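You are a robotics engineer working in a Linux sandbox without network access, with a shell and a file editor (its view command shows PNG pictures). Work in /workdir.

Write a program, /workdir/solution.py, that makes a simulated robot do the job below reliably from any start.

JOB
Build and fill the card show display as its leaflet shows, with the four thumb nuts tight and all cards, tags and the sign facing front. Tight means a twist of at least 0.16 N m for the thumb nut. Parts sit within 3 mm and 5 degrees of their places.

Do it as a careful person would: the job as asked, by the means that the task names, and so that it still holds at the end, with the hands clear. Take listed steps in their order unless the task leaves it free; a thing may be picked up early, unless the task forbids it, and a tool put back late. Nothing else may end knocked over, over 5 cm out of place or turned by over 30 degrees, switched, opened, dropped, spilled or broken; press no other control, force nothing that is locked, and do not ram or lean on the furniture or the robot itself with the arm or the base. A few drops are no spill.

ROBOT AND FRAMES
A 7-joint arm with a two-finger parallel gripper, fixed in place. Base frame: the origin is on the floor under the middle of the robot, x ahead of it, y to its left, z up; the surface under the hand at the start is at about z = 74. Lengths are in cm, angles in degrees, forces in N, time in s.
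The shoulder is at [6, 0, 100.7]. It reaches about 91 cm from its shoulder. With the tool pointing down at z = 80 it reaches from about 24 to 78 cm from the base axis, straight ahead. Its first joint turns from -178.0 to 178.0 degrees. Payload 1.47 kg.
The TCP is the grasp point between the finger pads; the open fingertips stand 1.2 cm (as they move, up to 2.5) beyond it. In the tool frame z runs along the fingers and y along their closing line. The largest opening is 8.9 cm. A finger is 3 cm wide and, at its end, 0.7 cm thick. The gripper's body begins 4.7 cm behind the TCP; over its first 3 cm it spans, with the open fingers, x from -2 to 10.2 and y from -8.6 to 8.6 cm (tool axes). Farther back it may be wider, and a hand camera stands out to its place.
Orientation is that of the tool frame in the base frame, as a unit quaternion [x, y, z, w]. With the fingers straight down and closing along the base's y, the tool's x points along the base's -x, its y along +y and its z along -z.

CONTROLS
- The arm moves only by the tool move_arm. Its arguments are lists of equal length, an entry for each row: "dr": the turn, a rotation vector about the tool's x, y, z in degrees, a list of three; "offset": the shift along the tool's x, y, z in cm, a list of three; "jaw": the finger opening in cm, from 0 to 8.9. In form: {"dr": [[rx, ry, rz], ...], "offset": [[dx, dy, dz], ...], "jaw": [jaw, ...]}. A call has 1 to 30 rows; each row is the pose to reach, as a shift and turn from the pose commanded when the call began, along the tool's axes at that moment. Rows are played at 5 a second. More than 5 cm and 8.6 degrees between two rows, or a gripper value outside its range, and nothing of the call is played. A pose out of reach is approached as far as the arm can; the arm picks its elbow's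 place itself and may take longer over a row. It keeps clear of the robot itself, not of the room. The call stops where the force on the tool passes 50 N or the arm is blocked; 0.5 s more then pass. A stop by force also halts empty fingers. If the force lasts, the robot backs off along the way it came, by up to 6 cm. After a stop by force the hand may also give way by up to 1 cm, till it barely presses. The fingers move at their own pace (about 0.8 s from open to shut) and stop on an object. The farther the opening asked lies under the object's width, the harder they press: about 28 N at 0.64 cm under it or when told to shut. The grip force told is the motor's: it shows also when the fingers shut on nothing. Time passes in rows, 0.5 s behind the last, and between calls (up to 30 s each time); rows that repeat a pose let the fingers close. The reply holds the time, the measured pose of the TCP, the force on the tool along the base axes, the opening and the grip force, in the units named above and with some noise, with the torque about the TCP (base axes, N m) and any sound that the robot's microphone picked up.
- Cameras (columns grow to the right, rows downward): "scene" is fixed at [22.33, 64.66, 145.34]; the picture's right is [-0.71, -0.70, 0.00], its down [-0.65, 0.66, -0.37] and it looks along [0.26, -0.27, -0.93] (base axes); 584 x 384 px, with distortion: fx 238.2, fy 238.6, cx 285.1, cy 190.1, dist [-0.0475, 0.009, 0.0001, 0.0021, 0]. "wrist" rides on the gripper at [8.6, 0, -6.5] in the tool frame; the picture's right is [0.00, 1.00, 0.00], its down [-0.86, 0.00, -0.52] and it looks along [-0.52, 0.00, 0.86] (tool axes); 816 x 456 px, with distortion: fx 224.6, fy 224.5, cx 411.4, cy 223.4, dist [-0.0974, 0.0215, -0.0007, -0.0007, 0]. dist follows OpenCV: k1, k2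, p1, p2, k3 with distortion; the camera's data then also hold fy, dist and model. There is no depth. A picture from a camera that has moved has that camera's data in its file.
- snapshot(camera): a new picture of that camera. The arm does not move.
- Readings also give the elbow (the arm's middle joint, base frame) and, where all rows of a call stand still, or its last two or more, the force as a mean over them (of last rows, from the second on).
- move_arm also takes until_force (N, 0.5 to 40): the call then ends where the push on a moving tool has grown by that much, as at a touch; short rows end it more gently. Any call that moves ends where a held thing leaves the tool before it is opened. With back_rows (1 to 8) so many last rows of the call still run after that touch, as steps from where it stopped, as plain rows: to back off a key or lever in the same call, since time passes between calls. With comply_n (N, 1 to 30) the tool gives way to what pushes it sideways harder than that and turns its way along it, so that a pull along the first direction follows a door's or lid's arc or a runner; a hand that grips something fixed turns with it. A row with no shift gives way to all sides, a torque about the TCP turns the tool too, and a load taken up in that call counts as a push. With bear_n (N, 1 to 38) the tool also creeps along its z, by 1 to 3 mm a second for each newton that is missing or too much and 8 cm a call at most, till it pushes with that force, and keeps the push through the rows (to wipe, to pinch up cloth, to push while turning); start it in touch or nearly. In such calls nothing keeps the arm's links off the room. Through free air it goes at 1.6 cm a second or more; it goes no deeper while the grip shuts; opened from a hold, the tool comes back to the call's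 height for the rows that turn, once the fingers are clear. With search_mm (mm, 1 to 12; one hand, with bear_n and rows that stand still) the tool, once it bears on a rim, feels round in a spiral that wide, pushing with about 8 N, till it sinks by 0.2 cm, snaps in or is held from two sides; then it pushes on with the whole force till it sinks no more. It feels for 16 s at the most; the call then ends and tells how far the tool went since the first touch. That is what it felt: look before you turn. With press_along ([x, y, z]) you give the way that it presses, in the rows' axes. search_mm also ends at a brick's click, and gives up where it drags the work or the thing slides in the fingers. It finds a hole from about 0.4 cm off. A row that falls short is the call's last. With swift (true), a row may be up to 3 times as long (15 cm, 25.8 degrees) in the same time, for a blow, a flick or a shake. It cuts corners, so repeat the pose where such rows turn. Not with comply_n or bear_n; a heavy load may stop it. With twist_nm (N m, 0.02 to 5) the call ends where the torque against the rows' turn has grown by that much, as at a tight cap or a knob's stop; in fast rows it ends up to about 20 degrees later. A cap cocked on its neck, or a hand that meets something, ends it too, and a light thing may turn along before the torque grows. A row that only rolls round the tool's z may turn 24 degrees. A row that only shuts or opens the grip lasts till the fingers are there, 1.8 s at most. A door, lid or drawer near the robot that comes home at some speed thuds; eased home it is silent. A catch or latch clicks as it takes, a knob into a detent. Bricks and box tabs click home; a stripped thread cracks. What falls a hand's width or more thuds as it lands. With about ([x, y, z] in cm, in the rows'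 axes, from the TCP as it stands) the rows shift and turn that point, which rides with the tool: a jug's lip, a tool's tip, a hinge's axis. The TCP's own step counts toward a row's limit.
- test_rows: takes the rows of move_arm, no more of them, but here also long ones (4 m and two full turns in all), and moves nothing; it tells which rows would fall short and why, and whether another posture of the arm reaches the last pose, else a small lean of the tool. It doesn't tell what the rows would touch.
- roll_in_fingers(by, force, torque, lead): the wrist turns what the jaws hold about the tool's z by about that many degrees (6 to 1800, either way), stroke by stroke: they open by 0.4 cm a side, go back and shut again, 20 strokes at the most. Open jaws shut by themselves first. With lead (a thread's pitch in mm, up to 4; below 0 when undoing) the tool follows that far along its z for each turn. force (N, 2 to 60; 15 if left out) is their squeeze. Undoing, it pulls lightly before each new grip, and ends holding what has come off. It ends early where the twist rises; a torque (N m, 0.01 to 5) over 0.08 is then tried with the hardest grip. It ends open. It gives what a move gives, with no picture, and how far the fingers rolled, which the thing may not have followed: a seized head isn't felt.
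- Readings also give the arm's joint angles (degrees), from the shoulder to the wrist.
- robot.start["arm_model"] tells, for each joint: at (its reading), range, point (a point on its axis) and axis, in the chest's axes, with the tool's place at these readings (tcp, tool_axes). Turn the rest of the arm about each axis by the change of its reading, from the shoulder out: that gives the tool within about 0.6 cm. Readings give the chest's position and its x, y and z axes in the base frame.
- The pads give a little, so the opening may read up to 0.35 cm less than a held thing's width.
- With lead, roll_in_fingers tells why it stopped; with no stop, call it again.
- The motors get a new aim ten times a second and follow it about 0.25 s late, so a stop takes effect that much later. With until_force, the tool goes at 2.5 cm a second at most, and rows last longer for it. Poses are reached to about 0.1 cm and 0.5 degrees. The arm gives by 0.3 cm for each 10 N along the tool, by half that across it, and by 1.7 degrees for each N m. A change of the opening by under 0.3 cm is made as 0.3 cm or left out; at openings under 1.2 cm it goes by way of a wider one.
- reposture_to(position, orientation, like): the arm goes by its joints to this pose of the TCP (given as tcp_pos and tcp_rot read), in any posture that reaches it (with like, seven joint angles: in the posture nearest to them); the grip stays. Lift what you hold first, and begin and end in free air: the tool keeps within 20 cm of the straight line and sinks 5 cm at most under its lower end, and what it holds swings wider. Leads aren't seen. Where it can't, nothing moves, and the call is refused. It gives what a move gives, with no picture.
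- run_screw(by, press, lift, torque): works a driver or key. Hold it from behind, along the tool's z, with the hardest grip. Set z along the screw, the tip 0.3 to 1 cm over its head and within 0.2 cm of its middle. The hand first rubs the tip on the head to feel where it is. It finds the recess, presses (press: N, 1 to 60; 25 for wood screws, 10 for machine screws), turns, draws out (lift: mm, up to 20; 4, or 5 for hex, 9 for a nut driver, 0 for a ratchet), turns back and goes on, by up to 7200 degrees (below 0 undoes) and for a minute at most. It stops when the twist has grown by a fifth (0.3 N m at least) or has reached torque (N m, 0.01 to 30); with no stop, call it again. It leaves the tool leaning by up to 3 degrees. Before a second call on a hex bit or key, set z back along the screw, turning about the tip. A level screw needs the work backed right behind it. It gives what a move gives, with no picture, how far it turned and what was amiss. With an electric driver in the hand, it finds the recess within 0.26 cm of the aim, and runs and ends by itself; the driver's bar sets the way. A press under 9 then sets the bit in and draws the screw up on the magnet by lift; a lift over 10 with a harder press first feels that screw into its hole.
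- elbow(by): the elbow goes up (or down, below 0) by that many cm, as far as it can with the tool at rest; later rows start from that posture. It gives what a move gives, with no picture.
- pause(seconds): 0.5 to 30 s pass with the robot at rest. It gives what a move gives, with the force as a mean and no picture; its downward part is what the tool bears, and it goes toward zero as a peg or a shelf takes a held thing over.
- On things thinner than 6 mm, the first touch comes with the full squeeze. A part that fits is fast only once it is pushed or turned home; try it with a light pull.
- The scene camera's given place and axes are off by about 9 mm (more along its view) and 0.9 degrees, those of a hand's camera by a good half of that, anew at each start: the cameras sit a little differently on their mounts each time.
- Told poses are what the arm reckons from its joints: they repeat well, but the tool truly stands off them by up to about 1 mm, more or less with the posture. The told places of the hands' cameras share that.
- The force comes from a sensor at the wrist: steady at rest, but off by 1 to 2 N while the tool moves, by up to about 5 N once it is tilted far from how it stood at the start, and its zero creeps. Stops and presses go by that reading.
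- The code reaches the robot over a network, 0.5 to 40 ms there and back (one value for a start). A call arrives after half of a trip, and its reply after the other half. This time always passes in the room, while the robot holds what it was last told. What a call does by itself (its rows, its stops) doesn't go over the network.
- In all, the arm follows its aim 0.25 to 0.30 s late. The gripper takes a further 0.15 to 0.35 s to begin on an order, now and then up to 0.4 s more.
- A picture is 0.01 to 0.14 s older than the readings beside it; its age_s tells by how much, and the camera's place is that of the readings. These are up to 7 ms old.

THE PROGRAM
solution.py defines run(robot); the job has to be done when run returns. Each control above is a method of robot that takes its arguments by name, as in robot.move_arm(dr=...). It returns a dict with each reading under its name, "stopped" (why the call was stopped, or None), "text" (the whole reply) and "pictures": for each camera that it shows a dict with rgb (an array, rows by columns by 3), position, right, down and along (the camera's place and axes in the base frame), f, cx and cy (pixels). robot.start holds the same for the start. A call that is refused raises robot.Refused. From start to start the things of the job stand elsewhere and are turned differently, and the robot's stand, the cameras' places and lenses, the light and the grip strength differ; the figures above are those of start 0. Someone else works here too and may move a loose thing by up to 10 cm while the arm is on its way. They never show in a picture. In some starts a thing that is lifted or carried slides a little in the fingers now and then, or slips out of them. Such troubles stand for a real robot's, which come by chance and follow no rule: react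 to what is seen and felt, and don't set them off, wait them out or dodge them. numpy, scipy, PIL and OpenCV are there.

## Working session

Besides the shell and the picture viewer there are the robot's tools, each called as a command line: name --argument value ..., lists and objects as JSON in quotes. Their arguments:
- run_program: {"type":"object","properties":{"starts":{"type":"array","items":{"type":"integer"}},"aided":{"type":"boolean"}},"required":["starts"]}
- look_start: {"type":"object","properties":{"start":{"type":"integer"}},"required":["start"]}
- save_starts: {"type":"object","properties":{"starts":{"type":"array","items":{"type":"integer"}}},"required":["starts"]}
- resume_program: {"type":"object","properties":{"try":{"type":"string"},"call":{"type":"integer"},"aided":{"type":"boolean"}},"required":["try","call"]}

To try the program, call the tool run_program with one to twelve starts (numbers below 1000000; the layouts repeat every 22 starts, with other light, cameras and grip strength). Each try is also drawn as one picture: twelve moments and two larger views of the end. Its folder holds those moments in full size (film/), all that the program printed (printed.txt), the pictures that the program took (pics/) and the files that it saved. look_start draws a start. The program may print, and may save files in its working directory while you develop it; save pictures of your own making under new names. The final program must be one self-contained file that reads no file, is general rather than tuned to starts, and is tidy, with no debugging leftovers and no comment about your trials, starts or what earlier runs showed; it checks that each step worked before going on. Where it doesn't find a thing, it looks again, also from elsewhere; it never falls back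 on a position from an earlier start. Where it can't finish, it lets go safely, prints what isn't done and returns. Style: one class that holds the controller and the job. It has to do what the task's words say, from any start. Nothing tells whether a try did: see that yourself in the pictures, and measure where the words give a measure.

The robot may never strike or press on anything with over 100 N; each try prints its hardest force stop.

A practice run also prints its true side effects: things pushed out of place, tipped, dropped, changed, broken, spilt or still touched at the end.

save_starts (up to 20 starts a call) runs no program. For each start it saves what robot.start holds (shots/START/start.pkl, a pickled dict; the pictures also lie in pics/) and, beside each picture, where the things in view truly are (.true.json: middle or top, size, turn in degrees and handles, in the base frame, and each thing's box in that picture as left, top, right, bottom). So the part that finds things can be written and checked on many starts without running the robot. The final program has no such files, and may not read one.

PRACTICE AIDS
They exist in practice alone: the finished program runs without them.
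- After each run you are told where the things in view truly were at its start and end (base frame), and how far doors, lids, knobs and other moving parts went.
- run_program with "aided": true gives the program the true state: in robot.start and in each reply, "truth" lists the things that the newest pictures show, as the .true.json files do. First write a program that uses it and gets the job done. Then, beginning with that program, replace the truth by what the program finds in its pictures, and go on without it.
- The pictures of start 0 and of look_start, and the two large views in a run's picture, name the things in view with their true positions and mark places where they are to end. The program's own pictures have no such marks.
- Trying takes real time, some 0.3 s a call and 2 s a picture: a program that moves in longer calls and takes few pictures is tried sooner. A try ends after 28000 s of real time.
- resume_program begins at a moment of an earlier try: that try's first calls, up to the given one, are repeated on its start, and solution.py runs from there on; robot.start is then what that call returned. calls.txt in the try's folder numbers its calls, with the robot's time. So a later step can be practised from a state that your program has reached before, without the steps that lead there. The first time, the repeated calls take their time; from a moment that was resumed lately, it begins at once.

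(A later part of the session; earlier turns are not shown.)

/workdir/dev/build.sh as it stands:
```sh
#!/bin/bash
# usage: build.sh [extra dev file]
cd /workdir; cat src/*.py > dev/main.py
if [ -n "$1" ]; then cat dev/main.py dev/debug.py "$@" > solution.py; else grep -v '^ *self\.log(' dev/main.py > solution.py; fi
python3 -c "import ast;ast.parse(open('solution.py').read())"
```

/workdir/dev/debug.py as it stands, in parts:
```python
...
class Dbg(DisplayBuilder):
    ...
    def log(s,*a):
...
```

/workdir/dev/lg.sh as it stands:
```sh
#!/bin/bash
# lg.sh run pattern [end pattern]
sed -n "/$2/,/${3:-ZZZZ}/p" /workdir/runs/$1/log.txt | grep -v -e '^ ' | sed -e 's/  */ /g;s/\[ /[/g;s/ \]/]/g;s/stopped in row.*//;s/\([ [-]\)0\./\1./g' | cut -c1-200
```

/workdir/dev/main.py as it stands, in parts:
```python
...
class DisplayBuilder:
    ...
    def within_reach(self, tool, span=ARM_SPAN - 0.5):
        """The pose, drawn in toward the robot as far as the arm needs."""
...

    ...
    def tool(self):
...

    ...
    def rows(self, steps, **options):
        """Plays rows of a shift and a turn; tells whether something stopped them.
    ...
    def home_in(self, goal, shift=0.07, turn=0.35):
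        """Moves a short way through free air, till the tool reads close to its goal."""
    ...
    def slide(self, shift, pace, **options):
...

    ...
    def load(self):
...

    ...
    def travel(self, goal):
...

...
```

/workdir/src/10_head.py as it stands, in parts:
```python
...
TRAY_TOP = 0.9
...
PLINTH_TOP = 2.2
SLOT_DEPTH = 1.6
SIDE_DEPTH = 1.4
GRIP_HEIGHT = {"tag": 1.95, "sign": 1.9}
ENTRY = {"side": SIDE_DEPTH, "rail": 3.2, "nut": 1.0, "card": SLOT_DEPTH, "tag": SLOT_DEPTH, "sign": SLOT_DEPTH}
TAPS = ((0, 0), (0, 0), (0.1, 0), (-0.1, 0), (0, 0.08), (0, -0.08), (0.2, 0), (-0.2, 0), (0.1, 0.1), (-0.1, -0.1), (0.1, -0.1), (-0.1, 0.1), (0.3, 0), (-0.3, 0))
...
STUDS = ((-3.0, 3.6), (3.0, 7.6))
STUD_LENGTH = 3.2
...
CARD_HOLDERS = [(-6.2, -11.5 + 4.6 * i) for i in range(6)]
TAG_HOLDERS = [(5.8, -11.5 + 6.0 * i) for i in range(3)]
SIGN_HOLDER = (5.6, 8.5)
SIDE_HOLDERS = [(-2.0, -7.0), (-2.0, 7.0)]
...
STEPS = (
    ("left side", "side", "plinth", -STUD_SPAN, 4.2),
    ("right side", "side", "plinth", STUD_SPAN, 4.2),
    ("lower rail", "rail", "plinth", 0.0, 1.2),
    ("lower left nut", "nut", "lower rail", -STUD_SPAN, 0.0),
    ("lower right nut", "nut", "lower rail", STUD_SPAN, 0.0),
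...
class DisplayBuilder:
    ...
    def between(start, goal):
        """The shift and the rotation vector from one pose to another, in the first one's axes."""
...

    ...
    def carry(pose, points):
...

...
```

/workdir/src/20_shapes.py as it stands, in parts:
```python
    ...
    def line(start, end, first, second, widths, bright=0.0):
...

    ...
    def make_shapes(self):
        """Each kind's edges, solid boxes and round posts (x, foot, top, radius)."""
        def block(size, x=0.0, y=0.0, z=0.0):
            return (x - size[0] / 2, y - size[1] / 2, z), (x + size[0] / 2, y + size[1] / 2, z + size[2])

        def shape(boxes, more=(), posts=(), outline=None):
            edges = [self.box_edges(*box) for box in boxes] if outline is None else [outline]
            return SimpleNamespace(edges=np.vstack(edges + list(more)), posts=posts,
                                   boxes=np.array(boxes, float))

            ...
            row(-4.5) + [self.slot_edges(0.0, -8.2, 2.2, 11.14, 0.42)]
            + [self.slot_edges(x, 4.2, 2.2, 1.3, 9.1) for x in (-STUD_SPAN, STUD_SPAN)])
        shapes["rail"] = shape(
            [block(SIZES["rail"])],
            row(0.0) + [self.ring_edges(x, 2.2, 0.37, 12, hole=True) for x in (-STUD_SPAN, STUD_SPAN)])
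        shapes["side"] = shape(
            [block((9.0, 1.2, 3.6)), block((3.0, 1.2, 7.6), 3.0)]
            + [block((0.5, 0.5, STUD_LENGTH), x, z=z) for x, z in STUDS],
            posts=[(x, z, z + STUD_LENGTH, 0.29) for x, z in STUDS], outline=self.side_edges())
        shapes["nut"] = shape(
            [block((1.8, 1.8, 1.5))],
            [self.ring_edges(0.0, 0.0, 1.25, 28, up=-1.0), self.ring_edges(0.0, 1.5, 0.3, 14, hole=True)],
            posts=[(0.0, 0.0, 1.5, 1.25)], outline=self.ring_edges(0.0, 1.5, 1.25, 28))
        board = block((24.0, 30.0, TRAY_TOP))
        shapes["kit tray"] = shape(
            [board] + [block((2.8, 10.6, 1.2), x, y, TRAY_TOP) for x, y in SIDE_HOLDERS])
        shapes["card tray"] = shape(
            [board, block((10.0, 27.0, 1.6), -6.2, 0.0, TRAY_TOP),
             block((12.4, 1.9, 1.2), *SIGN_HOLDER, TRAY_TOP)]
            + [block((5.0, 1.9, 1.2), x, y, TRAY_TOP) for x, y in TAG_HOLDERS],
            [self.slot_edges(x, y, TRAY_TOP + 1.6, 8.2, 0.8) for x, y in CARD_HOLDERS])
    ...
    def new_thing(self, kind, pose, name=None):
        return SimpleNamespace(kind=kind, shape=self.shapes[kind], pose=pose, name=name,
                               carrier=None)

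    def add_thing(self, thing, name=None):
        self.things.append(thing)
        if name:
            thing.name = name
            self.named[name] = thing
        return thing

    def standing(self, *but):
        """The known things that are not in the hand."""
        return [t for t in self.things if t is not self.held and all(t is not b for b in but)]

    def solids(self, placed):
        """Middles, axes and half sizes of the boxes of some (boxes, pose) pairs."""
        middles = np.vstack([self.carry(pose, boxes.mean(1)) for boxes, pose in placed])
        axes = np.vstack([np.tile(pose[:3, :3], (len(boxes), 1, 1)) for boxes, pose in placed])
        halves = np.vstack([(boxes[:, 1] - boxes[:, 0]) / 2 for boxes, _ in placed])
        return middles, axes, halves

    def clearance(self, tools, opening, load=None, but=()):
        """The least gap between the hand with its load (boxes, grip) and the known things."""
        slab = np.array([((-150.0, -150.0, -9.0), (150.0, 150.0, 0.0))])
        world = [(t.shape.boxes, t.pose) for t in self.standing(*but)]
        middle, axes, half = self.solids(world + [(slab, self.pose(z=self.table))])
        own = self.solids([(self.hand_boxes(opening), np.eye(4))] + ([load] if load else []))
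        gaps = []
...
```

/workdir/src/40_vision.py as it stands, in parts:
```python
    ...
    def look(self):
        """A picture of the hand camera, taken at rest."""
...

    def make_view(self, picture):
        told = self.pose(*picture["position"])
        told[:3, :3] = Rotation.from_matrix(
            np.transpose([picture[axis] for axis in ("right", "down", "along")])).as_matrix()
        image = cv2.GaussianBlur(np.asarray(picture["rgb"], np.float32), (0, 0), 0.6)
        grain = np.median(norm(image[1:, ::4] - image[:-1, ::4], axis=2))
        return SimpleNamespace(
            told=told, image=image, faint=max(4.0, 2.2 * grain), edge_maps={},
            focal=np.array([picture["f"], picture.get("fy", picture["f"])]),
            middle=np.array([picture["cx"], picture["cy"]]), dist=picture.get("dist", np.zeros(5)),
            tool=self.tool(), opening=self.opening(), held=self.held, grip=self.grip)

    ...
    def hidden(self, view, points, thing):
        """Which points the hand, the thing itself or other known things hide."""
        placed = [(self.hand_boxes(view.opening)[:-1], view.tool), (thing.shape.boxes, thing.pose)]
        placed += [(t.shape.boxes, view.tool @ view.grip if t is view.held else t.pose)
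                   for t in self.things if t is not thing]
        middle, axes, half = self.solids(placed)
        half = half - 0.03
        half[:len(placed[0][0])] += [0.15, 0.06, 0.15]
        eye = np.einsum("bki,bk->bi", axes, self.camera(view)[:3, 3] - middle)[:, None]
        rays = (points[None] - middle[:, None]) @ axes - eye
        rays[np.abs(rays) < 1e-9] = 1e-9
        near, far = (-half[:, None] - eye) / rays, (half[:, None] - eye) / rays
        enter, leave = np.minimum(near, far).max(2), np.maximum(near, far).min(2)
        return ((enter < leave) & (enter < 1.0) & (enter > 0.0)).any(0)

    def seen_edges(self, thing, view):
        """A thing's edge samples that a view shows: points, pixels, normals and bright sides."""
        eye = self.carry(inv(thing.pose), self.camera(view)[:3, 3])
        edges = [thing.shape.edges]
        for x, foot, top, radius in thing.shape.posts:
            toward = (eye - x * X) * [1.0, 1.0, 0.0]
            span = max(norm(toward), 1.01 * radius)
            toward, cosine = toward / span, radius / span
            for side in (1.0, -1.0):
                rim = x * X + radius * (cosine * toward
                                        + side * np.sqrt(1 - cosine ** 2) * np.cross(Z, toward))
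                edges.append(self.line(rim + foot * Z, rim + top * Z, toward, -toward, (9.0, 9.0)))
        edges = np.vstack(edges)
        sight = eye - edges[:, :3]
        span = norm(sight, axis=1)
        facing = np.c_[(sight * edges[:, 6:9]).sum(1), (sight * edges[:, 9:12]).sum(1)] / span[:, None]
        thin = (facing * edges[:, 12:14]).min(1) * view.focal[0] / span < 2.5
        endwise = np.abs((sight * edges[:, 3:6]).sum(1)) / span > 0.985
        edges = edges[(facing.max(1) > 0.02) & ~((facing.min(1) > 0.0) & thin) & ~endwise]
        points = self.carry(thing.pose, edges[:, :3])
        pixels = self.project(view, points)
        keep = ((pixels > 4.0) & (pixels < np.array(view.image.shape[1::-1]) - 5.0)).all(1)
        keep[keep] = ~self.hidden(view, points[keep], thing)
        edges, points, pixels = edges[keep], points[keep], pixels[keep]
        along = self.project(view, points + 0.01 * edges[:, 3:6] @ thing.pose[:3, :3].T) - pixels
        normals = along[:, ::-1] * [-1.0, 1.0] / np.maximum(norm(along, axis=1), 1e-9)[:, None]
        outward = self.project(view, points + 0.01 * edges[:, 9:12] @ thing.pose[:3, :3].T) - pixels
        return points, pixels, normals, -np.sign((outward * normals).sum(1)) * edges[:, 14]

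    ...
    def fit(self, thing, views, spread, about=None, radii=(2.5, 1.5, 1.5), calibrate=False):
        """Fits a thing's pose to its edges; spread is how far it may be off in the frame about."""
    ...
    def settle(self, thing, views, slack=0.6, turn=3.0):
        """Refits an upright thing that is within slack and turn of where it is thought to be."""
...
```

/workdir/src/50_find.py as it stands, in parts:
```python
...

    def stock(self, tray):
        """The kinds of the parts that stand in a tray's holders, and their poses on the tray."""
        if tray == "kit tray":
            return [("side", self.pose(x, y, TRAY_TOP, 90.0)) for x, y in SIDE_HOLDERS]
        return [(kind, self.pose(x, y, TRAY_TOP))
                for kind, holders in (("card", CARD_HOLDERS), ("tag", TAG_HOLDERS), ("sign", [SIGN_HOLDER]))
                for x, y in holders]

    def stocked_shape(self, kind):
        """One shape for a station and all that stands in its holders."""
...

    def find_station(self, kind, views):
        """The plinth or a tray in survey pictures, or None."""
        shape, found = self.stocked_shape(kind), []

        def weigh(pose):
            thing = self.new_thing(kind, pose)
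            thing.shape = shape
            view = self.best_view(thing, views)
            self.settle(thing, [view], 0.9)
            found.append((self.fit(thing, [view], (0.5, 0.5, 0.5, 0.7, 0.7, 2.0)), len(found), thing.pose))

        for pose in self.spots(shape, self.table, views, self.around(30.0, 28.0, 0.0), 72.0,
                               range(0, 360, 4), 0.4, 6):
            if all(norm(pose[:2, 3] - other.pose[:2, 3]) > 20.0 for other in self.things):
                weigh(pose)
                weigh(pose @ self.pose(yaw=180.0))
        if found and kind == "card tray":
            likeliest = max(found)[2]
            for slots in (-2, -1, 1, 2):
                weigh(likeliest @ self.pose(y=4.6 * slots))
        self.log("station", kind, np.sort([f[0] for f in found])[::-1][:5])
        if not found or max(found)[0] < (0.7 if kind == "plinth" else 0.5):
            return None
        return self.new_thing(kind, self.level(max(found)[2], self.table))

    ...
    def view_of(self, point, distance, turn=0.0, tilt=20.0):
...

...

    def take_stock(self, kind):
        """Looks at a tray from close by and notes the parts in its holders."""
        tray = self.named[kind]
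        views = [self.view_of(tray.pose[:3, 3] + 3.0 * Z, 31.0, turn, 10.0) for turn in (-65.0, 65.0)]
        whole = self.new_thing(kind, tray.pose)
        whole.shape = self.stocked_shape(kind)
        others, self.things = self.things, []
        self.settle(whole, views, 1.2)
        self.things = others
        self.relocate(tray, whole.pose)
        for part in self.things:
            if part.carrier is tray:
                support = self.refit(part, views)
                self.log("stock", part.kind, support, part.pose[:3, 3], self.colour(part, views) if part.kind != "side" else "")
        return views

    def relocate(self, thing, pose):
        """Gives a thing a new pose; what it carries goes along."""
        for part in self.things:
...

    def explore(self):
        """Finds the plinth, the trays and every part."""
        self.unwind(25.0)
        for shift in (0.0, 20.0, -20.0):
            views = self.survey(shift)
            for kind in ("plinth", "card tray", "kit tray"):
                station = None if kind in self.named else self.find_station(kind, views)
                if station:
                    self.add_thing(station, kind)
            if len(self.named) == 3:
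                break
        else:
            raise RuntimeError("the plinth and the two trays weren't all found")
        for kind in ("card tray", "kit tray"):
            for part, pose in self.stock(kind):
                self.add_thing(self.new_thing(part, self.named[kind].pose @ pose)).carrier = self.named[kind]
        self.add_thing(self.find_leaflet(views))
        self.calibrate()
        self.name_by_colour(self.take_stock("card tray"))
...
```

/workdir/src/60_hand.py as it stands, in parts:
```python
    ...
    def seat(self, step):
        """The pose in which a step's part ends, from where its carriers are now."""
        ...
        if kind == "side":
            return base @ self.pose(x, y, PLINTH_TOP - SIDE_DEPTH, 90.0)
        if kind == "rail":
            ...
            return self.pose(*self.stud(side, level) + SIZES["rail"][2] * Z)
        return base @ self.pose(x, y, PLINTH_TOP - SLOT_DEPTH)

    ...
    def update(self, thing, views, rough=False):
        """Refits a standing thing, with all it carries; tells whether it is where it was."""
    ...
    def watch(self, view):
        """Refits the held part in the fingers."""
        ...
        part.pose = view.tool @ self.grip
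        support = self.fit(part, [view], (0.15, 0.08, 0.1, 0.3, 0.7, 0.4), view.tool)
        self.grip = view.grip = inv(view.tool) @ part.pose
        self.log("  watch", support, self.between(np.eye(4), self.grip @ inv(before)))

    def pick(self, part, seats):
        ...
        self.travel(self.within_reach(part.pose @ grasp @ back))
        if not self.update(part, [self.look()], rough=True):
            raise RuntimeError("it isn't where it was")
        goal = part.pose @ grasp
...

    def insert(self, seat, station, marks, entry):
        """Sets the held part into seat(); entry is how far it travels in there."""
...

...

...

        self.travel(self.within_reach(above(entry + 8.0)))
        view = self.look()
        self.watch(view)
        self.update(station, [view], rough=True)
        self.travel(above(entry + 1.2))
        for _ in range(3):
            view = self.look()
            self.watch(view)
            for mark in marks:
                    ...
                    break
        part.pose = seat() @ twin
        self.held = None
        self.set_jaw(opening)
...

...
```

```bash
cd /workdir; python3 - <<'E'
def sub(p,*pairs):
    s=open(p).read()
    for a,b in zip(pairs[::2],pairs[1::2]):
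        assert a in s,(p,a)
        s=s.replace(a,b)
    open(p,'w').write(s)
open('dev/ed.py','w').write('''def sub(p,*pairs):
    p='/workdir/src/'+p if '/' not in p else p
    s=open(p).read()
    for a,b in zip(pairs[::2],pairs[1::2]):
        assert a in s,(p,a)
        s=s.replace(a,b)
    open(p,'w').write(s)
def cut(p,start,end,new):
    p='/workdir/src/'+p if '/' not in p else p
    s=open(p).read(); a=s.index(start); b=s.index(end,a+1) if end else len(s)
    open(p,'w').write(s[:a]+new+s[b:])
''')
import sys; sys.path.insert(0,'dev')
from ed import *
sub('10_head.py','SLOT_DEPTH = 1.6\nSIDE_DEPTH = 1.4\n','',
 'ENTRY = {"side": SIDE_DEPTH, "rail": 3.2, "nut": 1.0, "card": SLOT_DEPTH, "tag": SLOT_DEPTH, "sign": SLOT_DEPTH}','ENTRY = {"side": 1.4, "rail": 3.2, "nut": 1.0, "card": 1.6, "tag": 1.0, "sign": 1.0}',
 'GRIP_HEIGHT = {"tag": 1.95, "sign": 1.9}','GRIP_HEIGHT = {"tag": 1.7, "sign": 1.5}')
sub('20_shapes.py','posts=[(x, z, z + STUD_LENGTH, 0.29) for x, z in STUDS]','posts=[(x, 0.0, z, STUD_LENGTH, 0.29) for x, z in STUDS]',
 'posts=[(0.0, 0.0, 1.5, 1.25)]','posts=[(0.0, 0.0, 0.0, 1.5, 1.25)]','round posts (x, foot, top, radius)','round posts (x, y, z, height, radius)',
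 'posts=posts,\n','posts=np.reshape(posts, (-1, 5)),\n',
 '''        return SimpleNamespace(kind=kind, shape=self.shapes[kind], pose=pose, name=name,
                               carrier=None)
''','''        return SimpleNamespace(kind=kind, shape=self.shapes[kind], pose=pose, name=name,
                               carrier=None, members=())

    def carried(self, thing):
        """All that a thing carries, directly or not."""
        parts = [t for t in self.standing() if t.carrier is thing]
        return parts + [other for part in parts for other in self.carried(part)]

    def group(self, thing, parts):
        """A thing and some parts that stand square on it, as one rigid thing."""
        whole, edges, boxes, posts = self.new_thing(thing.kind, thing.pose), [], [], []
        whole.members = [thing] + parts
        for member in whole.members:
            pose, shape = inv(thing.pose) @ member.pose, member.shape
            turned = (shape.edges[:, 3:12].reshape(-1, 3, 3) @ pose[:3, :3].T).reshape(-1, 9)
            edges.append(np.c_[self.carry(pose, shape.edges[:, :3]), turned, shape.edges[:, 12:]])
            boxes.append(np.sort(self.carry(pose, shape.boxes), axis=1))
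            posts.append(np.c_[self.carry(pose, shape.posts[:, :3]), shape.posts[:, 3:]])
        whole.shape = SimpleNamespace(edges=np.vstack(edges), boxes=np.vstack(boxes), posts=np.vstack(posts))
        return whole

    def relocate(self, thing, pose):
        """Gives a thing a new pose; what it carries goes along."""
        for part in self.carried(thing):
            part.pose = pose @ inv(thing.pose) @ part.pose
        thing.pose = pose
''')
sub('40_vision.py','middle=np.array([picture["cx"], picture["cy"]])','middle=np.array([picture["cx"], picture["cy"]]) - 0.5',
 'for t in self.things if t is not thing]','for t in self.things if all(t is not own for own in (thing, *thing.members))]',
 '''        for x, foot, top, radius in thing.shape.posts:
            toward = (eye - x * X) * [1.0, 1.0, 0.0]''','''        for *foot, height, radius in thing.shape.posts:
            toward = (eye - foot) * [1.0, 1.0, 0.0]''',
 '''                rim = x * X + radius * (cosine * toward
                                        + side * np.sqrt(1 - cosine ** 2) * np.cross(Z, toward))
                edges.append(self.line(rim + foot * Z, rim + top * Z,''','''                rim = foot + radius * (cosine * toward
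                                       + side * np.sqrt(1 - cosine ** 2) * np.cross(Z, toward))
                edges.append(self.line(rim, rim + height * Z,''')
cut('50_find.py','    def stock(self','    def find_station','''    def stock(self, tray):
        """The parts that stand in a tray's holders."""
        holders = {"kit tray": [("side", SIDE_HOLDERS, 90.0)], "plinth": [], "card tray": [
            ("card", CARD_HOLDERS, 0.0), ("tag", TAG_HOLDERS, 0.0), ("sign", [SIGN_HOLDER], 0.0)]}
        return [self.new_thing(kind, tray.pose @ self.pose(x, y, TRAY_TOP, yaw))
                for kind, places, yaw in holders[tray.kind] for x, y in places]

''')
sub('50_find.py','shape, found = self.stocked_shape(kind), []','station, found = self.new_thing(kind, np.eye(4)), []\n        shape = self.group(station, self.stock(station)).shape',
'''            for part, pose in self.stock(kind):
                self.add_thing(self.new_thing(part, self.named[kind].pose @ pose)).carrier = self.named[kind]''','''            for part in self.stock(self.named[kind]):
                self.add_thing(part).carrier = self.named[kind]''')
cut('50_find.py','    def take_stock','    def explore','''    def take_stock(self, kind):
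        """Looks at a tray from close by."""
        tray = self.named[kind]
        views = [self.view_of(tray.pose[:3, 3] + 3.0 * Z, 31.0, turn, 10.0) for turn in (-65.0, 65.0)]
        self.align(tray, views, 1.2)
        return views

    def align(self, thing, views, slack=0.45):
        """Refits a thing together with all it carries; tells whether it is where it was."""
        whole = self.group(thing, self.carried(thing))
        self.settle(whole, views, slack, 2.0)
        support = self.fit(whole, views, (0.2, 0.2, 0.15, 0.15, 0.15, 1.0), radii=(1.5, 1.5))
        self.log("  align", thing.name, support, self.between(thing.pose, whole.pose))
        if support > 0.45:
            self.relocate(thing, whole.pose)
        return support > 0.45

''')
sub('60_hand.py','PLINTH_TOP - SIDE_DEPTH','PLINTH_TOP - ENTRY[kind]','PLINTH_TOP - SLOT_DEPTH','PLINTH_TOP - ENTRY[kind]',
 '''        if not self.update(part, [self.look()], rough=True):
            raise''','''        view = self.look()
        if part.carrier is not None:
            self.align(part.carrier, [view])
            ghost = self.new_thing(part.kind, part.pose); ghost.members = [part]
            self.log("  own", self.fit(ghost, [view], (0.1, 0.05, 0.01, 0.1, 0.05, 0.1)), self.between(part.pose, ghost.pose))
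        elif not self.update(part, [view], rough=True):
            raise''',
 '''        support = self.fit(part, [view], (0.15, 0.08, 0.1, 0.3, 0.7, 0.4), view.tool)
        self.grip = view.grip = inv(view.tool) @ part.pose
        self.log("  watch", support, self.between(np.eye(4), self.grip @ inv(before)))''','''        support = self.fit(part, [view], (0.1, 0.03, 0.1, 0.1, 0.3, 0.1), view.tool)
        self.log("  watch", support, self.between(np.eye(4), inv(view.tool) @ part.pose @ inv(before)))''',
 "self.update(station, [view], rough=True)","self.align(station, [view])",
 "        part.pose = seat() @ twin\n","        part.pose = seat()\n")
E
cat >> dev/debug.py <<'E'
    def save(s,tag):
        d={k:v for k,v in s.__dict__.items() if k not in('robot','now')}
        pickle.dump(d,open('state_%s.pkl'%tag,'wb')); s.log('SAVED',tag,'call',s.ncall)
    @classmethod
    def resume(cls,robot,path):
        s=cls.__new__(cls); s.__dict__.update(pickle.load(open(path,'rb'))); s.robot=robot; s.now=robot.start; s.ncall=0; return s
    def true(s,word,near=None):
        L=[t for t in s.now.get('truth') or [] if word in t['name']]
        if not L: return None
        near=s.tool()[:3,3] if near is None else near
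        return min(L,key=lambda t:norm(np.array(t['centre'])-near))
    def fm(s): return np.array(s.now.get('mean force',s.now['wrist_force'])),np.array(s.now['moment'])
E
cat > dev/x1.py <<'E'
def run(robot):
    b=Dbg(robot)
    try:
        b.explore(); b.save('explored')
        x=round(b.named['plinth'].pose[0,3])
        name={40:'white tag',46:'left side',44:'sign'}.get(x,'blue card')
        step=[s for s in STEPS if s[0]==name][0]; kind=step[1]; word={'tag':'white','side':'side','sign':'sign','card':'blue'}[kind]
        part=[t for t in b.things if t.kind==kind and t.name in (None,name)][0]
        b.pick(part,[b.seat(step)]); entry=ENTRY[kind]; P=b.named['plinth']
        above=lambda h,x=0,y=0: b.seat(step)@b.pose(x,y,h)@inv(b.grip)
        at=lambda: b.between(b.seat(step),b.tool()@b.grip)
        def rel():
            t=b.true(word); 
            if t: return np.round(b.carry(inv(b.tool()),np.array(t['centre']))-b.carry(b.grip,np.array([0,0,t['size'][2]/2])),1),t['tilt']
        b.travel(b.within_reach(above(entry+8))); b.align(P,[b.look()]); b.travel(above(entry+1.2)); b.save('hover')
        for method in ('comply','search'):
            for x,y in ((0,0),(.12,0),(-.12,0),(0,.1),(.25,0),(-.2,-.15),(.1,.25)):
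                b.home_in(above(entry+1.2)); v=b.look(); b.watch(v); b.align(P,[v]); b.home_in(above(entry+.35,x,y))
                b.log(method,(x,y),at(),rel()); t0=b.now['clock']
                if method=='comply':
                    b.slide(-(entry+1.0)*Z,.12,until_force=10.0,comply_n=1.5)
                else:
                    b.slide(-(entry+1.0)*Z,.12,until_force=4.0)
                    if at()[2]>.5*entry:
                        b.log('   rim',at()); b.rows(np.zeros((3,6)),bear_n=8.0,search_mm=4.0)
                b.log('   ->',at(),*b.fm(),rel(),round(b.now['clock']-t0),b.now['text'].split(']]')[-1].strip()[:150])
                b.slide((entry+.4-at()[2])*Z,.2,comply_n=1.5)
    except Exception: b.log(traceback.format_exc()); print(traceback.format_exc()[-200:])
E
bash dev/build.sh dev/x1.py
```

```text
(no output)
```

run_program --starts '[0,2,8,9]' --aided true

```text
start 0: the program ran to its end; ended at 263 s after 171 calls; force stops 0; side effects: show tag0 is still touched; picture: runs/012_start0/film.png
truly, at the start (base frame, cm): display plinth middle [40.2, 39.7, 75.1], turned -72.0 degrees; slotted rail middle [68.0, 17.6, 76.0], turned 45.0 degrees; slotted rail middle [71.0, 7.6, 75.8], turned 27.0 degrees; stepped side middle [58.7, 17.0, 80.3], turned -45.0 degrees; stepped side middle [68.6, 26.9, 80.3], turned -45.0 degrees; red card slab middle [17.7, 71.1, 81.7], turned -45.0 degrees; blue card slab middle [8.0, 61.3, 81.7], turned -45.0 degrees; yellow card slab middle [24.3, 77.6, 81.7], turned -45.0 degrees; green card slab middle [14.5, 67.8, 81.7], turned -45.0 degrees; purple card slab middle [21.0, 74.3, 81.7], turned -45.0 degrees; orange card slab middle [11.2, 64.6, 81.7], turned -45.0 degrees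; white price tag middle [20.7, 57.1, 77.0], turned -45.0 degrees; pink price tag middle [25.0, 61.3, 77.0], turned -45.0 degrees; teal price tag middle [16.5, 52.8, 77.0], turned -45.0 degrees; display sign middle [30.5, 67.1, 76.4], turned -45.0 degrees; thumb nut middle [52.0, 19.4, 75.6], turned 135.0 degrees
truly, at the end (base frame, cm): display plinth middle [40.1, 39.7, 75.1], turned -72.0 degrees; slotted rail middle [68.0, 17.6, 76.0], turned 45.0 degrees; slotted rail middle [71.0, 7.6, 75.8], turned 27.0 degrees; stepped side middle [58.7, 17.0, 80.3], turned -45.0 degrees; stepped side middle [68.6, 26.9, 80.3], turned -45.0 degrees; red card slab middle [17.7, 71.1, 81.7], turned -45.0 degrees; blue card slab middle [8.0, 61.3, 81.7], turned -45.0 degrees; yellow card slab middle [24.3, 77.6, 81.7], turned -45.0 degrees; green card slab middle [14.5, 67.8, 81.7], turned -45.0 degrees; purple card slab middle [21.0, 74.3, 81.7], turned -45.0 degrees; orange card slab middle [11.2, 64.6, 81.7], turned -45.0 degrees; white price tag middle [35.7, 38.3, 78.7], turned -72.0 degrees; pink price tag middle [25.0, 61.3, 77.0], turned -45.0 degrees; teal price tag middle [16.5, 52.8, 77.0], turned -45.0 degrees; display sign middle [30.5, 67.1, 76.4], turned -45.0 degrees; thumb nut middle [56.1, 25.4, 75.6], turned 50.0 degrees

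start 2: the program ran to its end; ended at 327 s after 173 calls; force stops 0; side effects: show side0 is still touched; picture: runs/012_start2/film.png
truly, at the start (base frame, cm): display plinth middle [45.8, 35.6, 75.1], turned -149.0 degrees; slotted rail middle [69.5, 10.6, 76.0], turned 56.0 degrees; slotted rail middle [74.2, 7.5, 76.0], turned 56.0 degrees; stepped side middle [60.5, 8.3, 80.3], turned -34.0 degrees; stepped side middle [68.4, 19.9, 80.3], turned -34.0 degrees; red card slab middle [21.2, 60.1, 81.7], turned -54.0 degrees; blue card slab middle [10.1, 51.9, 81.7], turned -54.0 degrees; yellow card slab middle [28.7, 65.6, 81.7], turned -54.0 degrees; green card slab middle [17.5, 57.4, 81.7], turned -54.0 degrees; purple card slab middle [25.0, 62.8, 81.7], turned -54.0 degrees; orange card slab middle [13.8, 54.6, 81.7], turned -54.0 degrees; white price tag middle [22.1, 45.8, 77.0], turned -54.0 degrees; pink price tag middle [26.9, 49.4, 77.0], turned -54.0 degrees; teal price tag middle [17.3, 42.3, 77.0], turned -54.0 degrees; display sign middle [33.2, 54.3, 76.4], turned -54.0 degrees; thumb nut middle [53.5, 9.5, 75.6], turned 146.0 degrees
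truly, at the end (base frame, cm): display plinth middle [44.5, 34.9, 75.1], turned -151.0 degrees; slotted rail middle [69.5, 10.6, 76.0], turned 56.0 degrees; slotted rail middle [74.2, 7.5, 76.0], turned 56.0 degrees; stepped side middle [59.1, 38.0, 82.2], turned -150.0 degrees; stepped side middle [68.4, 19.9, 80.3], turned -34.0 degrees; red card slab middle [21.2, 60.1, 81.7], turned -54.0 degrees; blue card slab middle [10.1, 51.9, 81.7], turned -54.0 degrees; yellow card slab middle [28.7, 65.6, 81.7], turned -54.0 degrees; green card slab middle [17.5, 57.4, 81.7], turned -54.0 degrees; purple card slab middle [25.0, 62.8, 81.7], turned -54.0 degrees; orange card slab middle [13.8, 54.6, 81.7], turned -54.0 degrees; white price tag middle [22.1, 45.8, 77.0], turned -54.0 degrees; pink price tag middle [26.9, 49.4, 77.0], turned -54.0 degrees; teal price tag middle [17.3, 42.3, 77.0], turned -54.0 degrees; display sign middle [33.2, 54.3, 76.4], turned -54.0 degrees; thumb nut middle [53.5, 9.5, 75.6], turned 146.0 degrees

start 8: the program ran to its end; ended at 260 s after 155 calls; force stops 0; side effects: show sign is still touched; picture: runs/012_start8/film.png
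truly, at the start (base frame, cm): display plinth middle [44.5, 5.6, 75.1], turned -89.0 degrees; slotted rail middle [44.0, -31.9, 76.0], turned 2.0 degrees; slotted rail middle [44.1, -37.5, 76.0], turned 2.0 degrees; stepped side middle [36.8, -25.9, 80.3], turned -88.0 degrees; stepped side middle [50.8, -25.5, 80.3], turned -88.0 degrees; red card slab middle [47.8, 42.7, 81.7], turned -90.0 degrees; blue card slab middle [34.0, 42.7, 81.7], turned -90.0 degrees; yellow card slab middle [57.0, 42.7, 81.7], turned -90.0 degrees; green card slab middle [43.2, 42.7, 81.7], turned -90.0 degrees; purple card slab middle [52.4, 42.7, 81.7], turned -90.0 degrees; orange card slab middle [38.6, 42.7, 81.7], turned -90.0 degrees; white price tag middle [40.0, 30.7, 77.0], turned -90.0 degrees; pink price tag middle [46.0, 30.7, 77.0], turned -90.0 degrees; teal price tag middle [34.0, 30.7, 77.0], turned -90.0 degrees; display sign middle [54.0, 30.9, 76.4], turned -90.0 degrees; thumb nut middle [33.6, -19.5, 75.6], turned 92.0 degrees
truly, at the end (base frame, cm): display plinth middle [44.0, 5.6, 75.1], turned -90.0 degrees; slotted rail middle [44.0, -31.9, 76.0], turned 2.0 degrees; slotted rail middle [44.1, -37.5, 76.0], turned 2.0 degrees; stepped side middle [36.8, -25.9, 80.3], turned -88.0 degrees; stepped side middle [50.8, -25.5, 80.3], turned -88.0 degrees; blue card slab middle [34.0, 42.7, 81.7], turned -90.0 degrees; yellow card slab middle [57.0, 42.7, 81.7], turned -90.0 degrees; purple card slab middle [52.4, 42.7, 81.7], turned -90.0 degrees; white price tag middle [40.0, 30.7, 77.0], turned -90.0 degrees; teal price tag middle [34.0, 30.7, 77.0], turned -90.0 degrees; display sign middle [35.7, 5.2, 78.3], turned -90.0 degrees; thumb nut middle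 [33.6, -19.5, 75.6], turned 92.0 degrees; thumb nut middle [40.1, -19.3, 75.6], turned 92.0 degrees; thumb nut middle [46.6, -19.2, 75.6], turned 92.0 degrees; thumb nut middle [53.1, -19.0, 75.6], turned 92.0 degrees; display parts board middle [43.8, -27.7, 75.0], turned -88.0 degrees

start 9: the program ran to its end; ended at 345 s after 176 calls; force stops 0; side effects: show blue is still touched; picture: runs/012_start9/film.png
truly, at the start (base frame, cm): display plinth middle [33.3, 32.5, 75.1], turned -57.0 degrees; slotted rail middle [61.3, 8.0, 76.0], turned 50.0 degrees; slotted rail middle [65.6, 4.4, 76.0], turned 50.0 degrees; stepped side middle [52.1, 6.6, 80.3], turned -40.0 degrees; stepped side middle [61.0, 17.3, 80.3], turned -40.0 degrees; red card slab middle [9.5, 62.5, 81.7], turned -45.0 degrees; blue card slab middle [-0.2, 52.7, 81.7], turned -45.0 degrees; yellow card slab middle [15.9, 69.1, 81.7], turned -45.0 degrees; green card slab middle [6.2, 59.3, 81.7], turned -45.0 degrees; purple card slab middle [12.7, 65.8, 81.7], turned -45.0 degrees; orange card slab middle [3.0, 56.0, 81.7], turned -45.0 degrees; white price tag middle [12.5, 48.6, 77.0], turned -45.0 degrees; pink price tag middle [16.8, 52.8, 77.0], turned -45.0 degrees; teal price tag middle [8.3, 44.3, 77.0], turned -45.0 degrees; display sign middle [22.2, 58.7, 76.4], turned -45.0 degrees; thumb nut middle [46.6, 9.7, 75.6], turned 164.0 degrees
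truly, at the end (base frame, cm): display plinth middle [33.2, 32.5, 75.1], turned -57.0 degrees; slotted rail middle [61.3, 8.0, 76.0], turned 50.0 degrees; slotted rail middle [65.6, 4.4, 76.0], turned 50.0 degrees; stepped side middle [52.1, 6.6, 80.3], turned -40.0 degrees; stepped side middle [61.0, 17.3, 80.3], turned -40.0 degrees; red card slab middle [9.5, 62.5, 81.7], turned -45.0 degrees; blue card slab middle [33.7, 24.2, 83.5], turned -58.0 degrees; yellow card slab middle [15.9, 69.1, 81.7], turned -45.0 degrees; green card slab middle [6.2, 59.3, 81.7], turned -45.0 degrees; purple card slab middle [12.7, 65.8, 81.7], turned -45.0 degrees; orange card slab middle [3.0, 56.0, 81.7], turned -45.0 degrees; white price tag middle [12.5, 48.6, 77.0], turned -45.0 degrees; pink price tag middle [16.7, 52.8, 77.0], turned -45.0 degrees; teal price tag middle [8.3, 44.3, 77.0], turned -45.0 degrees; display sign middle [22.2, 58.7, 76.4], turned -45.0 degrees; thumb nut middle [46.6, 9.7, 75.6], turned 164.0 degrees
```

```bash
cd /workdir; for s in 0 2 8 9; do echo == $s; bash dev/lg.sh 012_start$s 'pick' | grep -v -e watch -e 'align plinth' | sed -e 's/array//g;s/the tool went since the first touch/went/' | cut -c1-165 | awk '/\] (comply|search)/{printf "%s",$0; getline; if ($0 ~ /rim/) getline; sub(/^\[[0-9]*\]/,""); print; next}1' | cut -c1-230; done
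```

```text
== 0
[81] pick white tag [. -. 4.15] .0 1.9
[90] align card tray .75 [.09 .02 .04 .02 -.2 -.09]
[90] own .905 [.02 -.01 -. . -. .]
[95] gripped .29 [1.7 1.1 .] [.02 -.01 -.04 .02 .13 -.07]
[98] lifted .29 [.4 .6 .1]
[103] SAVED hover call 49
[109] comply (0, 0) [-.03 .04 1.4 -.18 .03 .31] (([.1, -. , -.1]), 0) -> [-.03 .12 -.04 -.02 . .15] [.4 .2 .5] [-.02 .05 .] (([.1, -. , -.2]), 0) 4 
[120] comply (0.12, 0) [.11 .01 1.4 .08 -.02 .24] (([.1, . , -.1]), 0) -> [.04 .06 -.07 .08 -.02 .24] [.2 .2 .3] [-.04 .04 -.01] (([.1, -.1, -.2]), 0) 4 
[129] comply (-.12, 0) [-.1 -.02 1.38 -.06 -.01 .12] (([.1, . , -.2]), 0) -> [-.18 .08 .97 .06 .22 .28] [.4 .3 .6] [-.05 .08 .] (([.1, -. , -.2]), 0) 2 
[140] comply (0, .1) [-.01 .15 1.35 -.08 -.23 -.16] (([.1, -. , -.2]), 0) -> [-.04 .12 -.07 -.21 -.04 -.06] [-.2 -.1 .5] [.01 -.03 .] (([.1, -. , -.2]), 0) 4 
[149] comply (0.25, 0) [.26 -.05 1.35 -.25 .12 -.04] (([.1, . , -.2]), 0) -> [.21 .1 .95 .22 -.53 -.2] [.3 .2 .3] [-.02 .03 .] (([. , . , -.2]), 1) 2 
[160] comply (-.2, -.15) [-.21 -.1 1.38 -.01 .33 .23] (([.1, . , -.1]), 0) -> [-.24 -.11 .96 -.54 .08 -.25] [.5 .4 .3] [-.05 .06 .] (([.1, -.1, -.2]), 0) 2 
[166] comply (0.1, .25) [.1 .25 1.37 .2 -.1 -.24] (([.1, -.1, -.1]), 0) -> [.02 .38 .94 .29 -.04 -.24] [.1 -.1 .] [.01 .01 .] (([.1, . , -.2]), 0) 2 
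[175] search (0, 0) [-. .04 1.4 .02 -.17 -.14] (([.1, -. , -.2]), 0) -> [-.03 .06 -.06 .02 -.17 -.21] [.6 .3 .9] [-.06 .03 .] (([.1, -. , -.2]), 0) 4 
[188] search (0.12, 0) [.13 -. 1.3 -.07 -.15 -.19] (([.1, -. , -.1]), 0) -> [.04 .03 -.04 .12 -.01 -.12] [.6 1.7 .8] [-.08 -.03 .01] (([.1, -. , -.2]), 0) 4 
[198] search (-.12, 0) [-.08 -.04 1.31 -.12 -.04 -.14] (([.1, -. , -.1]), 0) -> [-.01 .1 -.05 .39 .04 .11] [.1 -.98 5.42] [-.01 .01 -.01] (([.1, . , -.2]), 1) 5 
[212] search (0, .1) [-.04 .1 1.31 -.08 .17 .24] (([.1, . , -.2]), 0) -> [-.03 .09 -.06 -.15 .27 .24] [-.2 .4 .6] [-.06 -.03 .] (([.1, . , -.2]), 0) 4 
[224] search (0.25, 0) [.31 .03 1.38 -.04 -.01 .02] (([.1, . , -.2]), 0) -> [.08 .08 -.05 -.02 .15 .02] [-.75 -.17 6.21] [.07 .04 .] (([.1, -.1, -.2]), 0) 6 
[240] search (-.2, -.15) [-.23 -.19 1.32 .12 .19 -.01] (([.1, -. , -.2]), 0) -> [.05 .07 -.08 .74 -.07 .08] [.06 .06 6.32] [-.09 .05 .] (([.1, . , -.2]), 1) 7 
[253] search (0.1, .25) [.04 .26 1.34 -.11 .09 .25] (([.1, -. , -.2]), 0) -> [-.1 -.01 -.06 .02 -.1 .41] [.07 -.43 6.78] [-.07 -.04 -.01] (([.1, -. , -.2]), 0) 7 
== 2
[78] pick None [2.7 -. 6.89] .0 2.8
[84] align kit tray .769 [-.04 .01 -.07 .12 .25 -.03]
[84] own .777 [-.04 -. -. .01 -. -.01]
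[90] gripped 1.2 [-.2 -.4 .] [.01 .02 .02 .03 .07 .03]
[92] lifted 1.2 [. -.1 -1.]
[100] SAVED hover call 49
[105] comply (0, 0) [-.06 .03 1.81 .03 .32 .2] (([-.1, -. , -.1]), 0) -> [-.01 .09 -.02 .18 .28 .04] [. . 4.] [-.02 -.03 .01] (([-.1, . , -.1]), 0) 5 
[119] comply (0.12, 0) [.04 -.03 1.75 -.21 .14 -.19] (([-. , -. , -.1]), 0) -> [.03 .08 -.02 .26 .01 .06] [-.3 -.6 5.] [.25 .24 -.05] (([-. , . , -.1]), 0) 5 
[132] comply (-.12, 0) [-.1 .07 1.74 .19 -.17 -.04] (([-. , -. , -.1]), 0) -> [-.08 .12 -.06 .29 -.11 -.14] [.4 -2. 4.9] [.19 .17 -.17] (([-.1, . , -.1]), 0) 5 
[145] comply (0, .1) [.04 .11 1.73 .26 -.13 .06] (([-.1, . , -.1]), 0) -> [-.02 .04 -.03 .05 .01 .06] [.3 .3 3.9] [. -.04 .01] (([-. , -. , -.1]), 0) 5 
[156] comply (0.25, 0) [.25 .02 1.81 -.05 -.05 .06] (([-.1, -. , -.2]), 0) -> [.24 .09 1.37 .15 .06 -.1] [-.1 -.2 -.2] [.05 -.01 .] (([-.1, . , -.1]), 0) 3 
[168] comply (-.2, -.15) [-.15 -.08 1.73 .09 .05 -.24] (([-.1, . , -.1]), 0) -> [-.28 .03 .41 .03 5.54 .32] [1.7 -.9 4.4] [-.02 -.11 -.01] (([.1, -. , -.4]), 10) 5 
[178] comply (0.1, .25) [.09 .22 1.75 -.03 .13 .13] (([. , -. , -.4]), 4) -> [.13 .36 1.35 .24 -.11 .13] [. .1 -.1] [. .01 .] (([.1, -. , -.4]), 4) 3 
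[185] search (0, 0) [.01 .03 1.73 .2 -.1 .08] (([. , -.1, -.4]), 4) -> [.03 -.18 .12 1.21 2.31 -.75] [.3 -1.16 6.35] [.05 .02 .] (([.1, . , -.7]), 10) 14 
[209] search (0.12, 0) [.14 -.02 1.76 -.01 -.15 -.14] (([.2, -. , -.6]), 7) -> [.13 .06 .22 -.03 .11 -.14] [.1 -.1 1.] [.12 .07 .] (([.1, . , -.6]), 8) 4 
[219] search (-.12, 0) [-.04 -.03 1.74 -.02 -.32 -.11] (([.1, . , -.6]), 7) -> [-.08 .04 .28 -.04 -.06 -.11] [. -.7 .7] [.09 .04 .01] (([.1, . , -.6]), 7) 4 
[231] search (0, .1) [.03 .06 1.69 .01 -.23 -.15] (([.1, . , -.6]), 7) -> [.18 -.65 -.03 .96 1.1 -1.23] [.28 -.2 6.31] [-.04 -.3 .08] (([.1, -. , -.8]), 10) 17 
[257] search (0.25, 0) [.24 -.03 1.73 -.14 -.08 .06] (([.1, -. , -.7]), 9) -> [.2 .18 1.42 .13 -.32 -.7] [-.37 -.25 6.9] [-.24 .03 .] (([.1, . , -.7]), 9) 19 
[281] search (-.2, -.15) [-.2 -.14 1.7 .21 -.05 .08] (([.1, . , -.8]), 9) -> [-.19 .06 1.44 .23 -.31 -.75] [-.26 -.12 6.95] [-.26 .05 -.02] (([.1, -. , -.7]), 9) 19 
[307] search (0.1, .25) [.1 .29 1.79 .05 .2 -.13] (([.1, -.1, -.7]), 10) -> [.08 .38 1.48 .36 .12 -.39] [-.27 -.14 6.82] [-.05 -.01 .] (([.1, -. , -.8]), 10) 19 
== 8
[79] pick None [. -. 3.95] .0 1.9
[88] align card tray .72 [.05 -. .06 -.07 -.19 .]
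[88] own .981 [-.01 .01 -. -. -. -.02]
[93] gripped .28 [-.5 .2 .7] [.04 .04 .01 .17 .1 -.1]
[95] lifted .28 [.3 .5 .3]
[101] SAVED hover call 48
[107] comply (0, 0) [.02 .05 1.31 .04 .04 -.15] (([. , . , -.1]), 0) -> [.02 .1 .04 .04 .04 -.15] [-.6 -.2 2.] [-.13 .03 -.01] (([. , -. , -.1]), 0) 4 
[116] comply (0.12, 0) [.12 .04 1.39 .07 .07 -.12] (([. , . , -.1]), 0) -> [.04 .09 -. .07 .07 -.12] [.1 -.1 1.3] [-.04 .03 .] (([-. , -. , -.1]), 0) 4 
[126] comply (-.12, 0) [-.1 . 1.38 .04 .1 -.09] (([-.1, -. , -.]), 0) -> [-.09 .05 .02 .04 .1 -.09] [-.1 -.1 .3] [.01 -.01 -.01] (([. , . , -.1]), 0) 3 
[134] comply (0, .1) [-.04 .07 1.3 .04 .11 -.05] (([. , -. , -.1]), 0) -> [-.05 .13 .95 .04 .11 -.05] [-.1 -.7 .8] [.09 .03 .] (([. , . , -.1]), 0) 2 
[141] comply (0.25, 0) [.18 .02 1.36 .06 .05 -.11] (([-., ., -.]), 0) -> [.23 .08 .76 -.27 -1.08 -.11] [-.2 .1 .7] [. -.01 -.01] (([-.1, -. , -.1]), 3) 2 
[151] comply (-.2, -.15) [-.19 -.18 1.39 .04 .06 -.11] (([. , -. , -.1]), 2) -> [-.1 -.03 .84 .04 1.2 .05] [.3 -.2 -.1] [.04 -.01 -.02] (([. , -.1, -.1]), 1) 2 
[158] comply (0.1, .25) [.09 .25 1.39 .08 .04 .06] (([-. , . , -.1]), 1) -> [.04 .36 .98 .24 .53 .23] [.3 .2 .4] [-.03 .06 .] (([. , . , -.1]), 0) 2 
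[165] search (0, 0) [.02 -. 1.32 -.04 -.2 .21] (([-.1, -. , -.2]), 1) -> [-.05 .03 -. -.04 .29 .05] [.3 .4 .1] [-.05 .05 .] (([. , . , -.1]), 0) 3 
[176] search (0.12, 0) [.11 .02 1.32 -.1 .23 .05] (([. , . , -.2]), 0) -> [.01 -.04 -.02 -.34 .63 .05] [-.68 1.12 5.13] [-.02 .02 -.01] (([. , -. , -.1]), 0) 4 
[186] search (-.12, 0) [-.13 .02 1.34 -.18 .13 .05] (([-. , -. , -.1]), 0) -> [-.1 .02 . -.1 .21 .05] [.1 -.3 1.3] [.09 .04 .01] (([. , -. , -.1]), 0) 3 
[197] search (0, .1) [-.05 .1 1.33 -.03 .16 .05] (([. , -. , -.1]), 0) -> [.06 -.02 -.06 .05 .24 .3] [-1.07 -.43 5.88] [-.05 .04 -.04] (([-. , -. , -.1]), 0) 4 
[206] search (0.25, 0) [.24 .02 1.34 -.1 -.24 .03] (([. , -. , -.1]), 0) -> [-.2 -.09 -.14 .08 2.52 -.29] [.19 -.39 7.38] [.19 .06 .06] (([-. , -. , -.2]), 0) 13 
[227] search (-.2, -.15) [-.26 -.14 1.36 .06 .08 -.13] (([-.1, -. , -.2]), 3) -> [-.32 -.41 .28 1.37 3.8 -.13] [.39 -.63 7.18] [. -.01 -.01] (([-. , -. , -.3]), 6) 14 
[247] search (0.1, .25) [.14 .28 1.34 .26 .06 -.03] (([-. , . , -.4]), 2) -> [.45 .01 .24 .56 -4.64 -.35] [-.09 .36 7.48] [.02 -.03 .02] (([-. , . , -.4]), 5) 11 
== 9
[79] pick blue card [-. . 12.97] -.0 2.2
[89] align card tray .728 [.31 -.12 .01 -.12 -.01 .2]
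[89] own .907 [-. .01 -. . . -.02]
[94] gripped .65 [-.1 -.3 -.2] [-. . .01 .09 -.03 -.31]
[97] lifted .65 [. .1 -1.]
[107] SAVED hover call 50
[109] comply (0, 0) [.08 -.05 1.92 -.14 -.29 -.08] (([-. , -.1, -.]), 0) -> [.05 -.03 .06 -.29 -.25 .43] [-.1 .1 .1] [.02 -.01 .] (([. , -.1, -.]), 0) 5 
[122] comply (0.12, 0) [.17 -. 1.98 .16 -.32 -.08] (([. , -.1, -.1]), 0) -> [.03 -.03 .02 -.48 .11 .68] [-.1 .3 -.2] [-.04 .02 -.01] (([. , -.1, -.]), 1) 5 
[136] comply (-.12, 0) [-.15 -.04 1.95 -.05 .14 .16] (([. , -.1, -.]), 0) -> [-.15 .05 1.5 -.06 .39 .26] [.2 -.8 -.3] [.02 .06 .01] (([. , -.1, -.1]), 0) 2 
[142] comply (0, .1) [-.01 .07 1.95 -.07 -.04 .31] (([-. , -.1, -.]), 0) -> [-.02 .11 1.59 -.17 -.1 .31] [-.5 -.3 -.5] [-.02 .1 .02] (([-. , -.1, -.1]), 0) 2 
[153] comply (0.25, 0) [.22 -.01 1.94 .23 .05 .28] (([. , -.1, -.]), 0) -> [.25 .08 1.59 .03 -.07 -.07] [. .1 -.5] [-.04 .06 -.01] (([-. , -.1, -.1]), 0) 2 
[160] comply (-.2, -.15) [-.21 -.15 1.94 .06 -.06 .08] (([., -., -.]), 0) -> [-.09 .05 .04 .73 -.34 .85] [. . -.7] [.02 -.03 -.01] (([-. , -.1, -.]), 1) 5 
[170] comply (0.1, .25) [.07 .19 1.95 -.24 .14 -.08] (([. , -.1, -.]), 0) -> [.04 .23 1.61 -.34 .09 -.08] [-.2 -.1 -.3] [-.07 .02 -.01] (([. , -. , -.1]), 0) 2 
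[179] search (0, 0) [-.03 -.11 2.01 -.23 .19 .01] (([-. , -.1, -.1]), 0) -> [-.02 -.05 .01 -1.26 .15 .68] [-.49 -.77 2.92] [-.08 .08 -.01] (([. , -. , -.1]), 1) 5 
[189] search (0.12, 0) [.17 .04 1.9 .19 -.09 -.09] (([. , -.1, -.1]), 0) -> [.44 .02 1.38 .51 -.43 1.19] [-.8 -.3 6.73] [-.41 -.18 .] (([-.2, -.1, -.1]), 3) 19 
[217] search (-.12, 0) [-.09 -.04 1.99 .1 -.13 .15] (([-.2, -.1, -.2]), 3) -> [-.09 -.06 1.01 .49 -.83 1.49] [-1.74 -.01 6.71] [-.38 -.26 -.03] (([-.3, -.1, -.3]), 7) 19 
[244] search (0, .1) [-.03 .09 1.92 -.11 .29 -.13] (([-.4, -.1, -.2]), 6) -> [.18 -.04 1.13 1.41 -.57 .24] [-.42 -.28 6.56] [-.04 -.03 .02] (([-.3, -. , -.2]), 5) 15 
[269] search (0.25, 0) [.29 .02 1.94 -.13 -.27 -.23] (([-.3, -.1, -.2]), 5) -> [.55 -.07 1.01 .54 -.55 1.11] [-1.46 .2 6.79] [-.27 -.3 .] (([-.5, -.1, -.3]), 8) 20 
[298] search (-.2, -.15) [-.24 -.19 2.01 -.16 -. .15] (([-.5, -. , -.3]), 7) -> [.11 -.13 .75 .54 -.79 1.18] [-.37 .82 6.77] [-.31 -.41 -.04] (([-.7, -.1, -.4]), 11) 20 
[326] search (0.1, .25) [.11 .26 1.89 .01 .06 -.17] (([-.6, -.1, -.4]), 10) -> [-.06 .42 1.75 -.1 .26 -.17] [-.11 -.96 6.98] [.13 .36 .03] (([-.5, -.1, -.4]), 9) 18 
```

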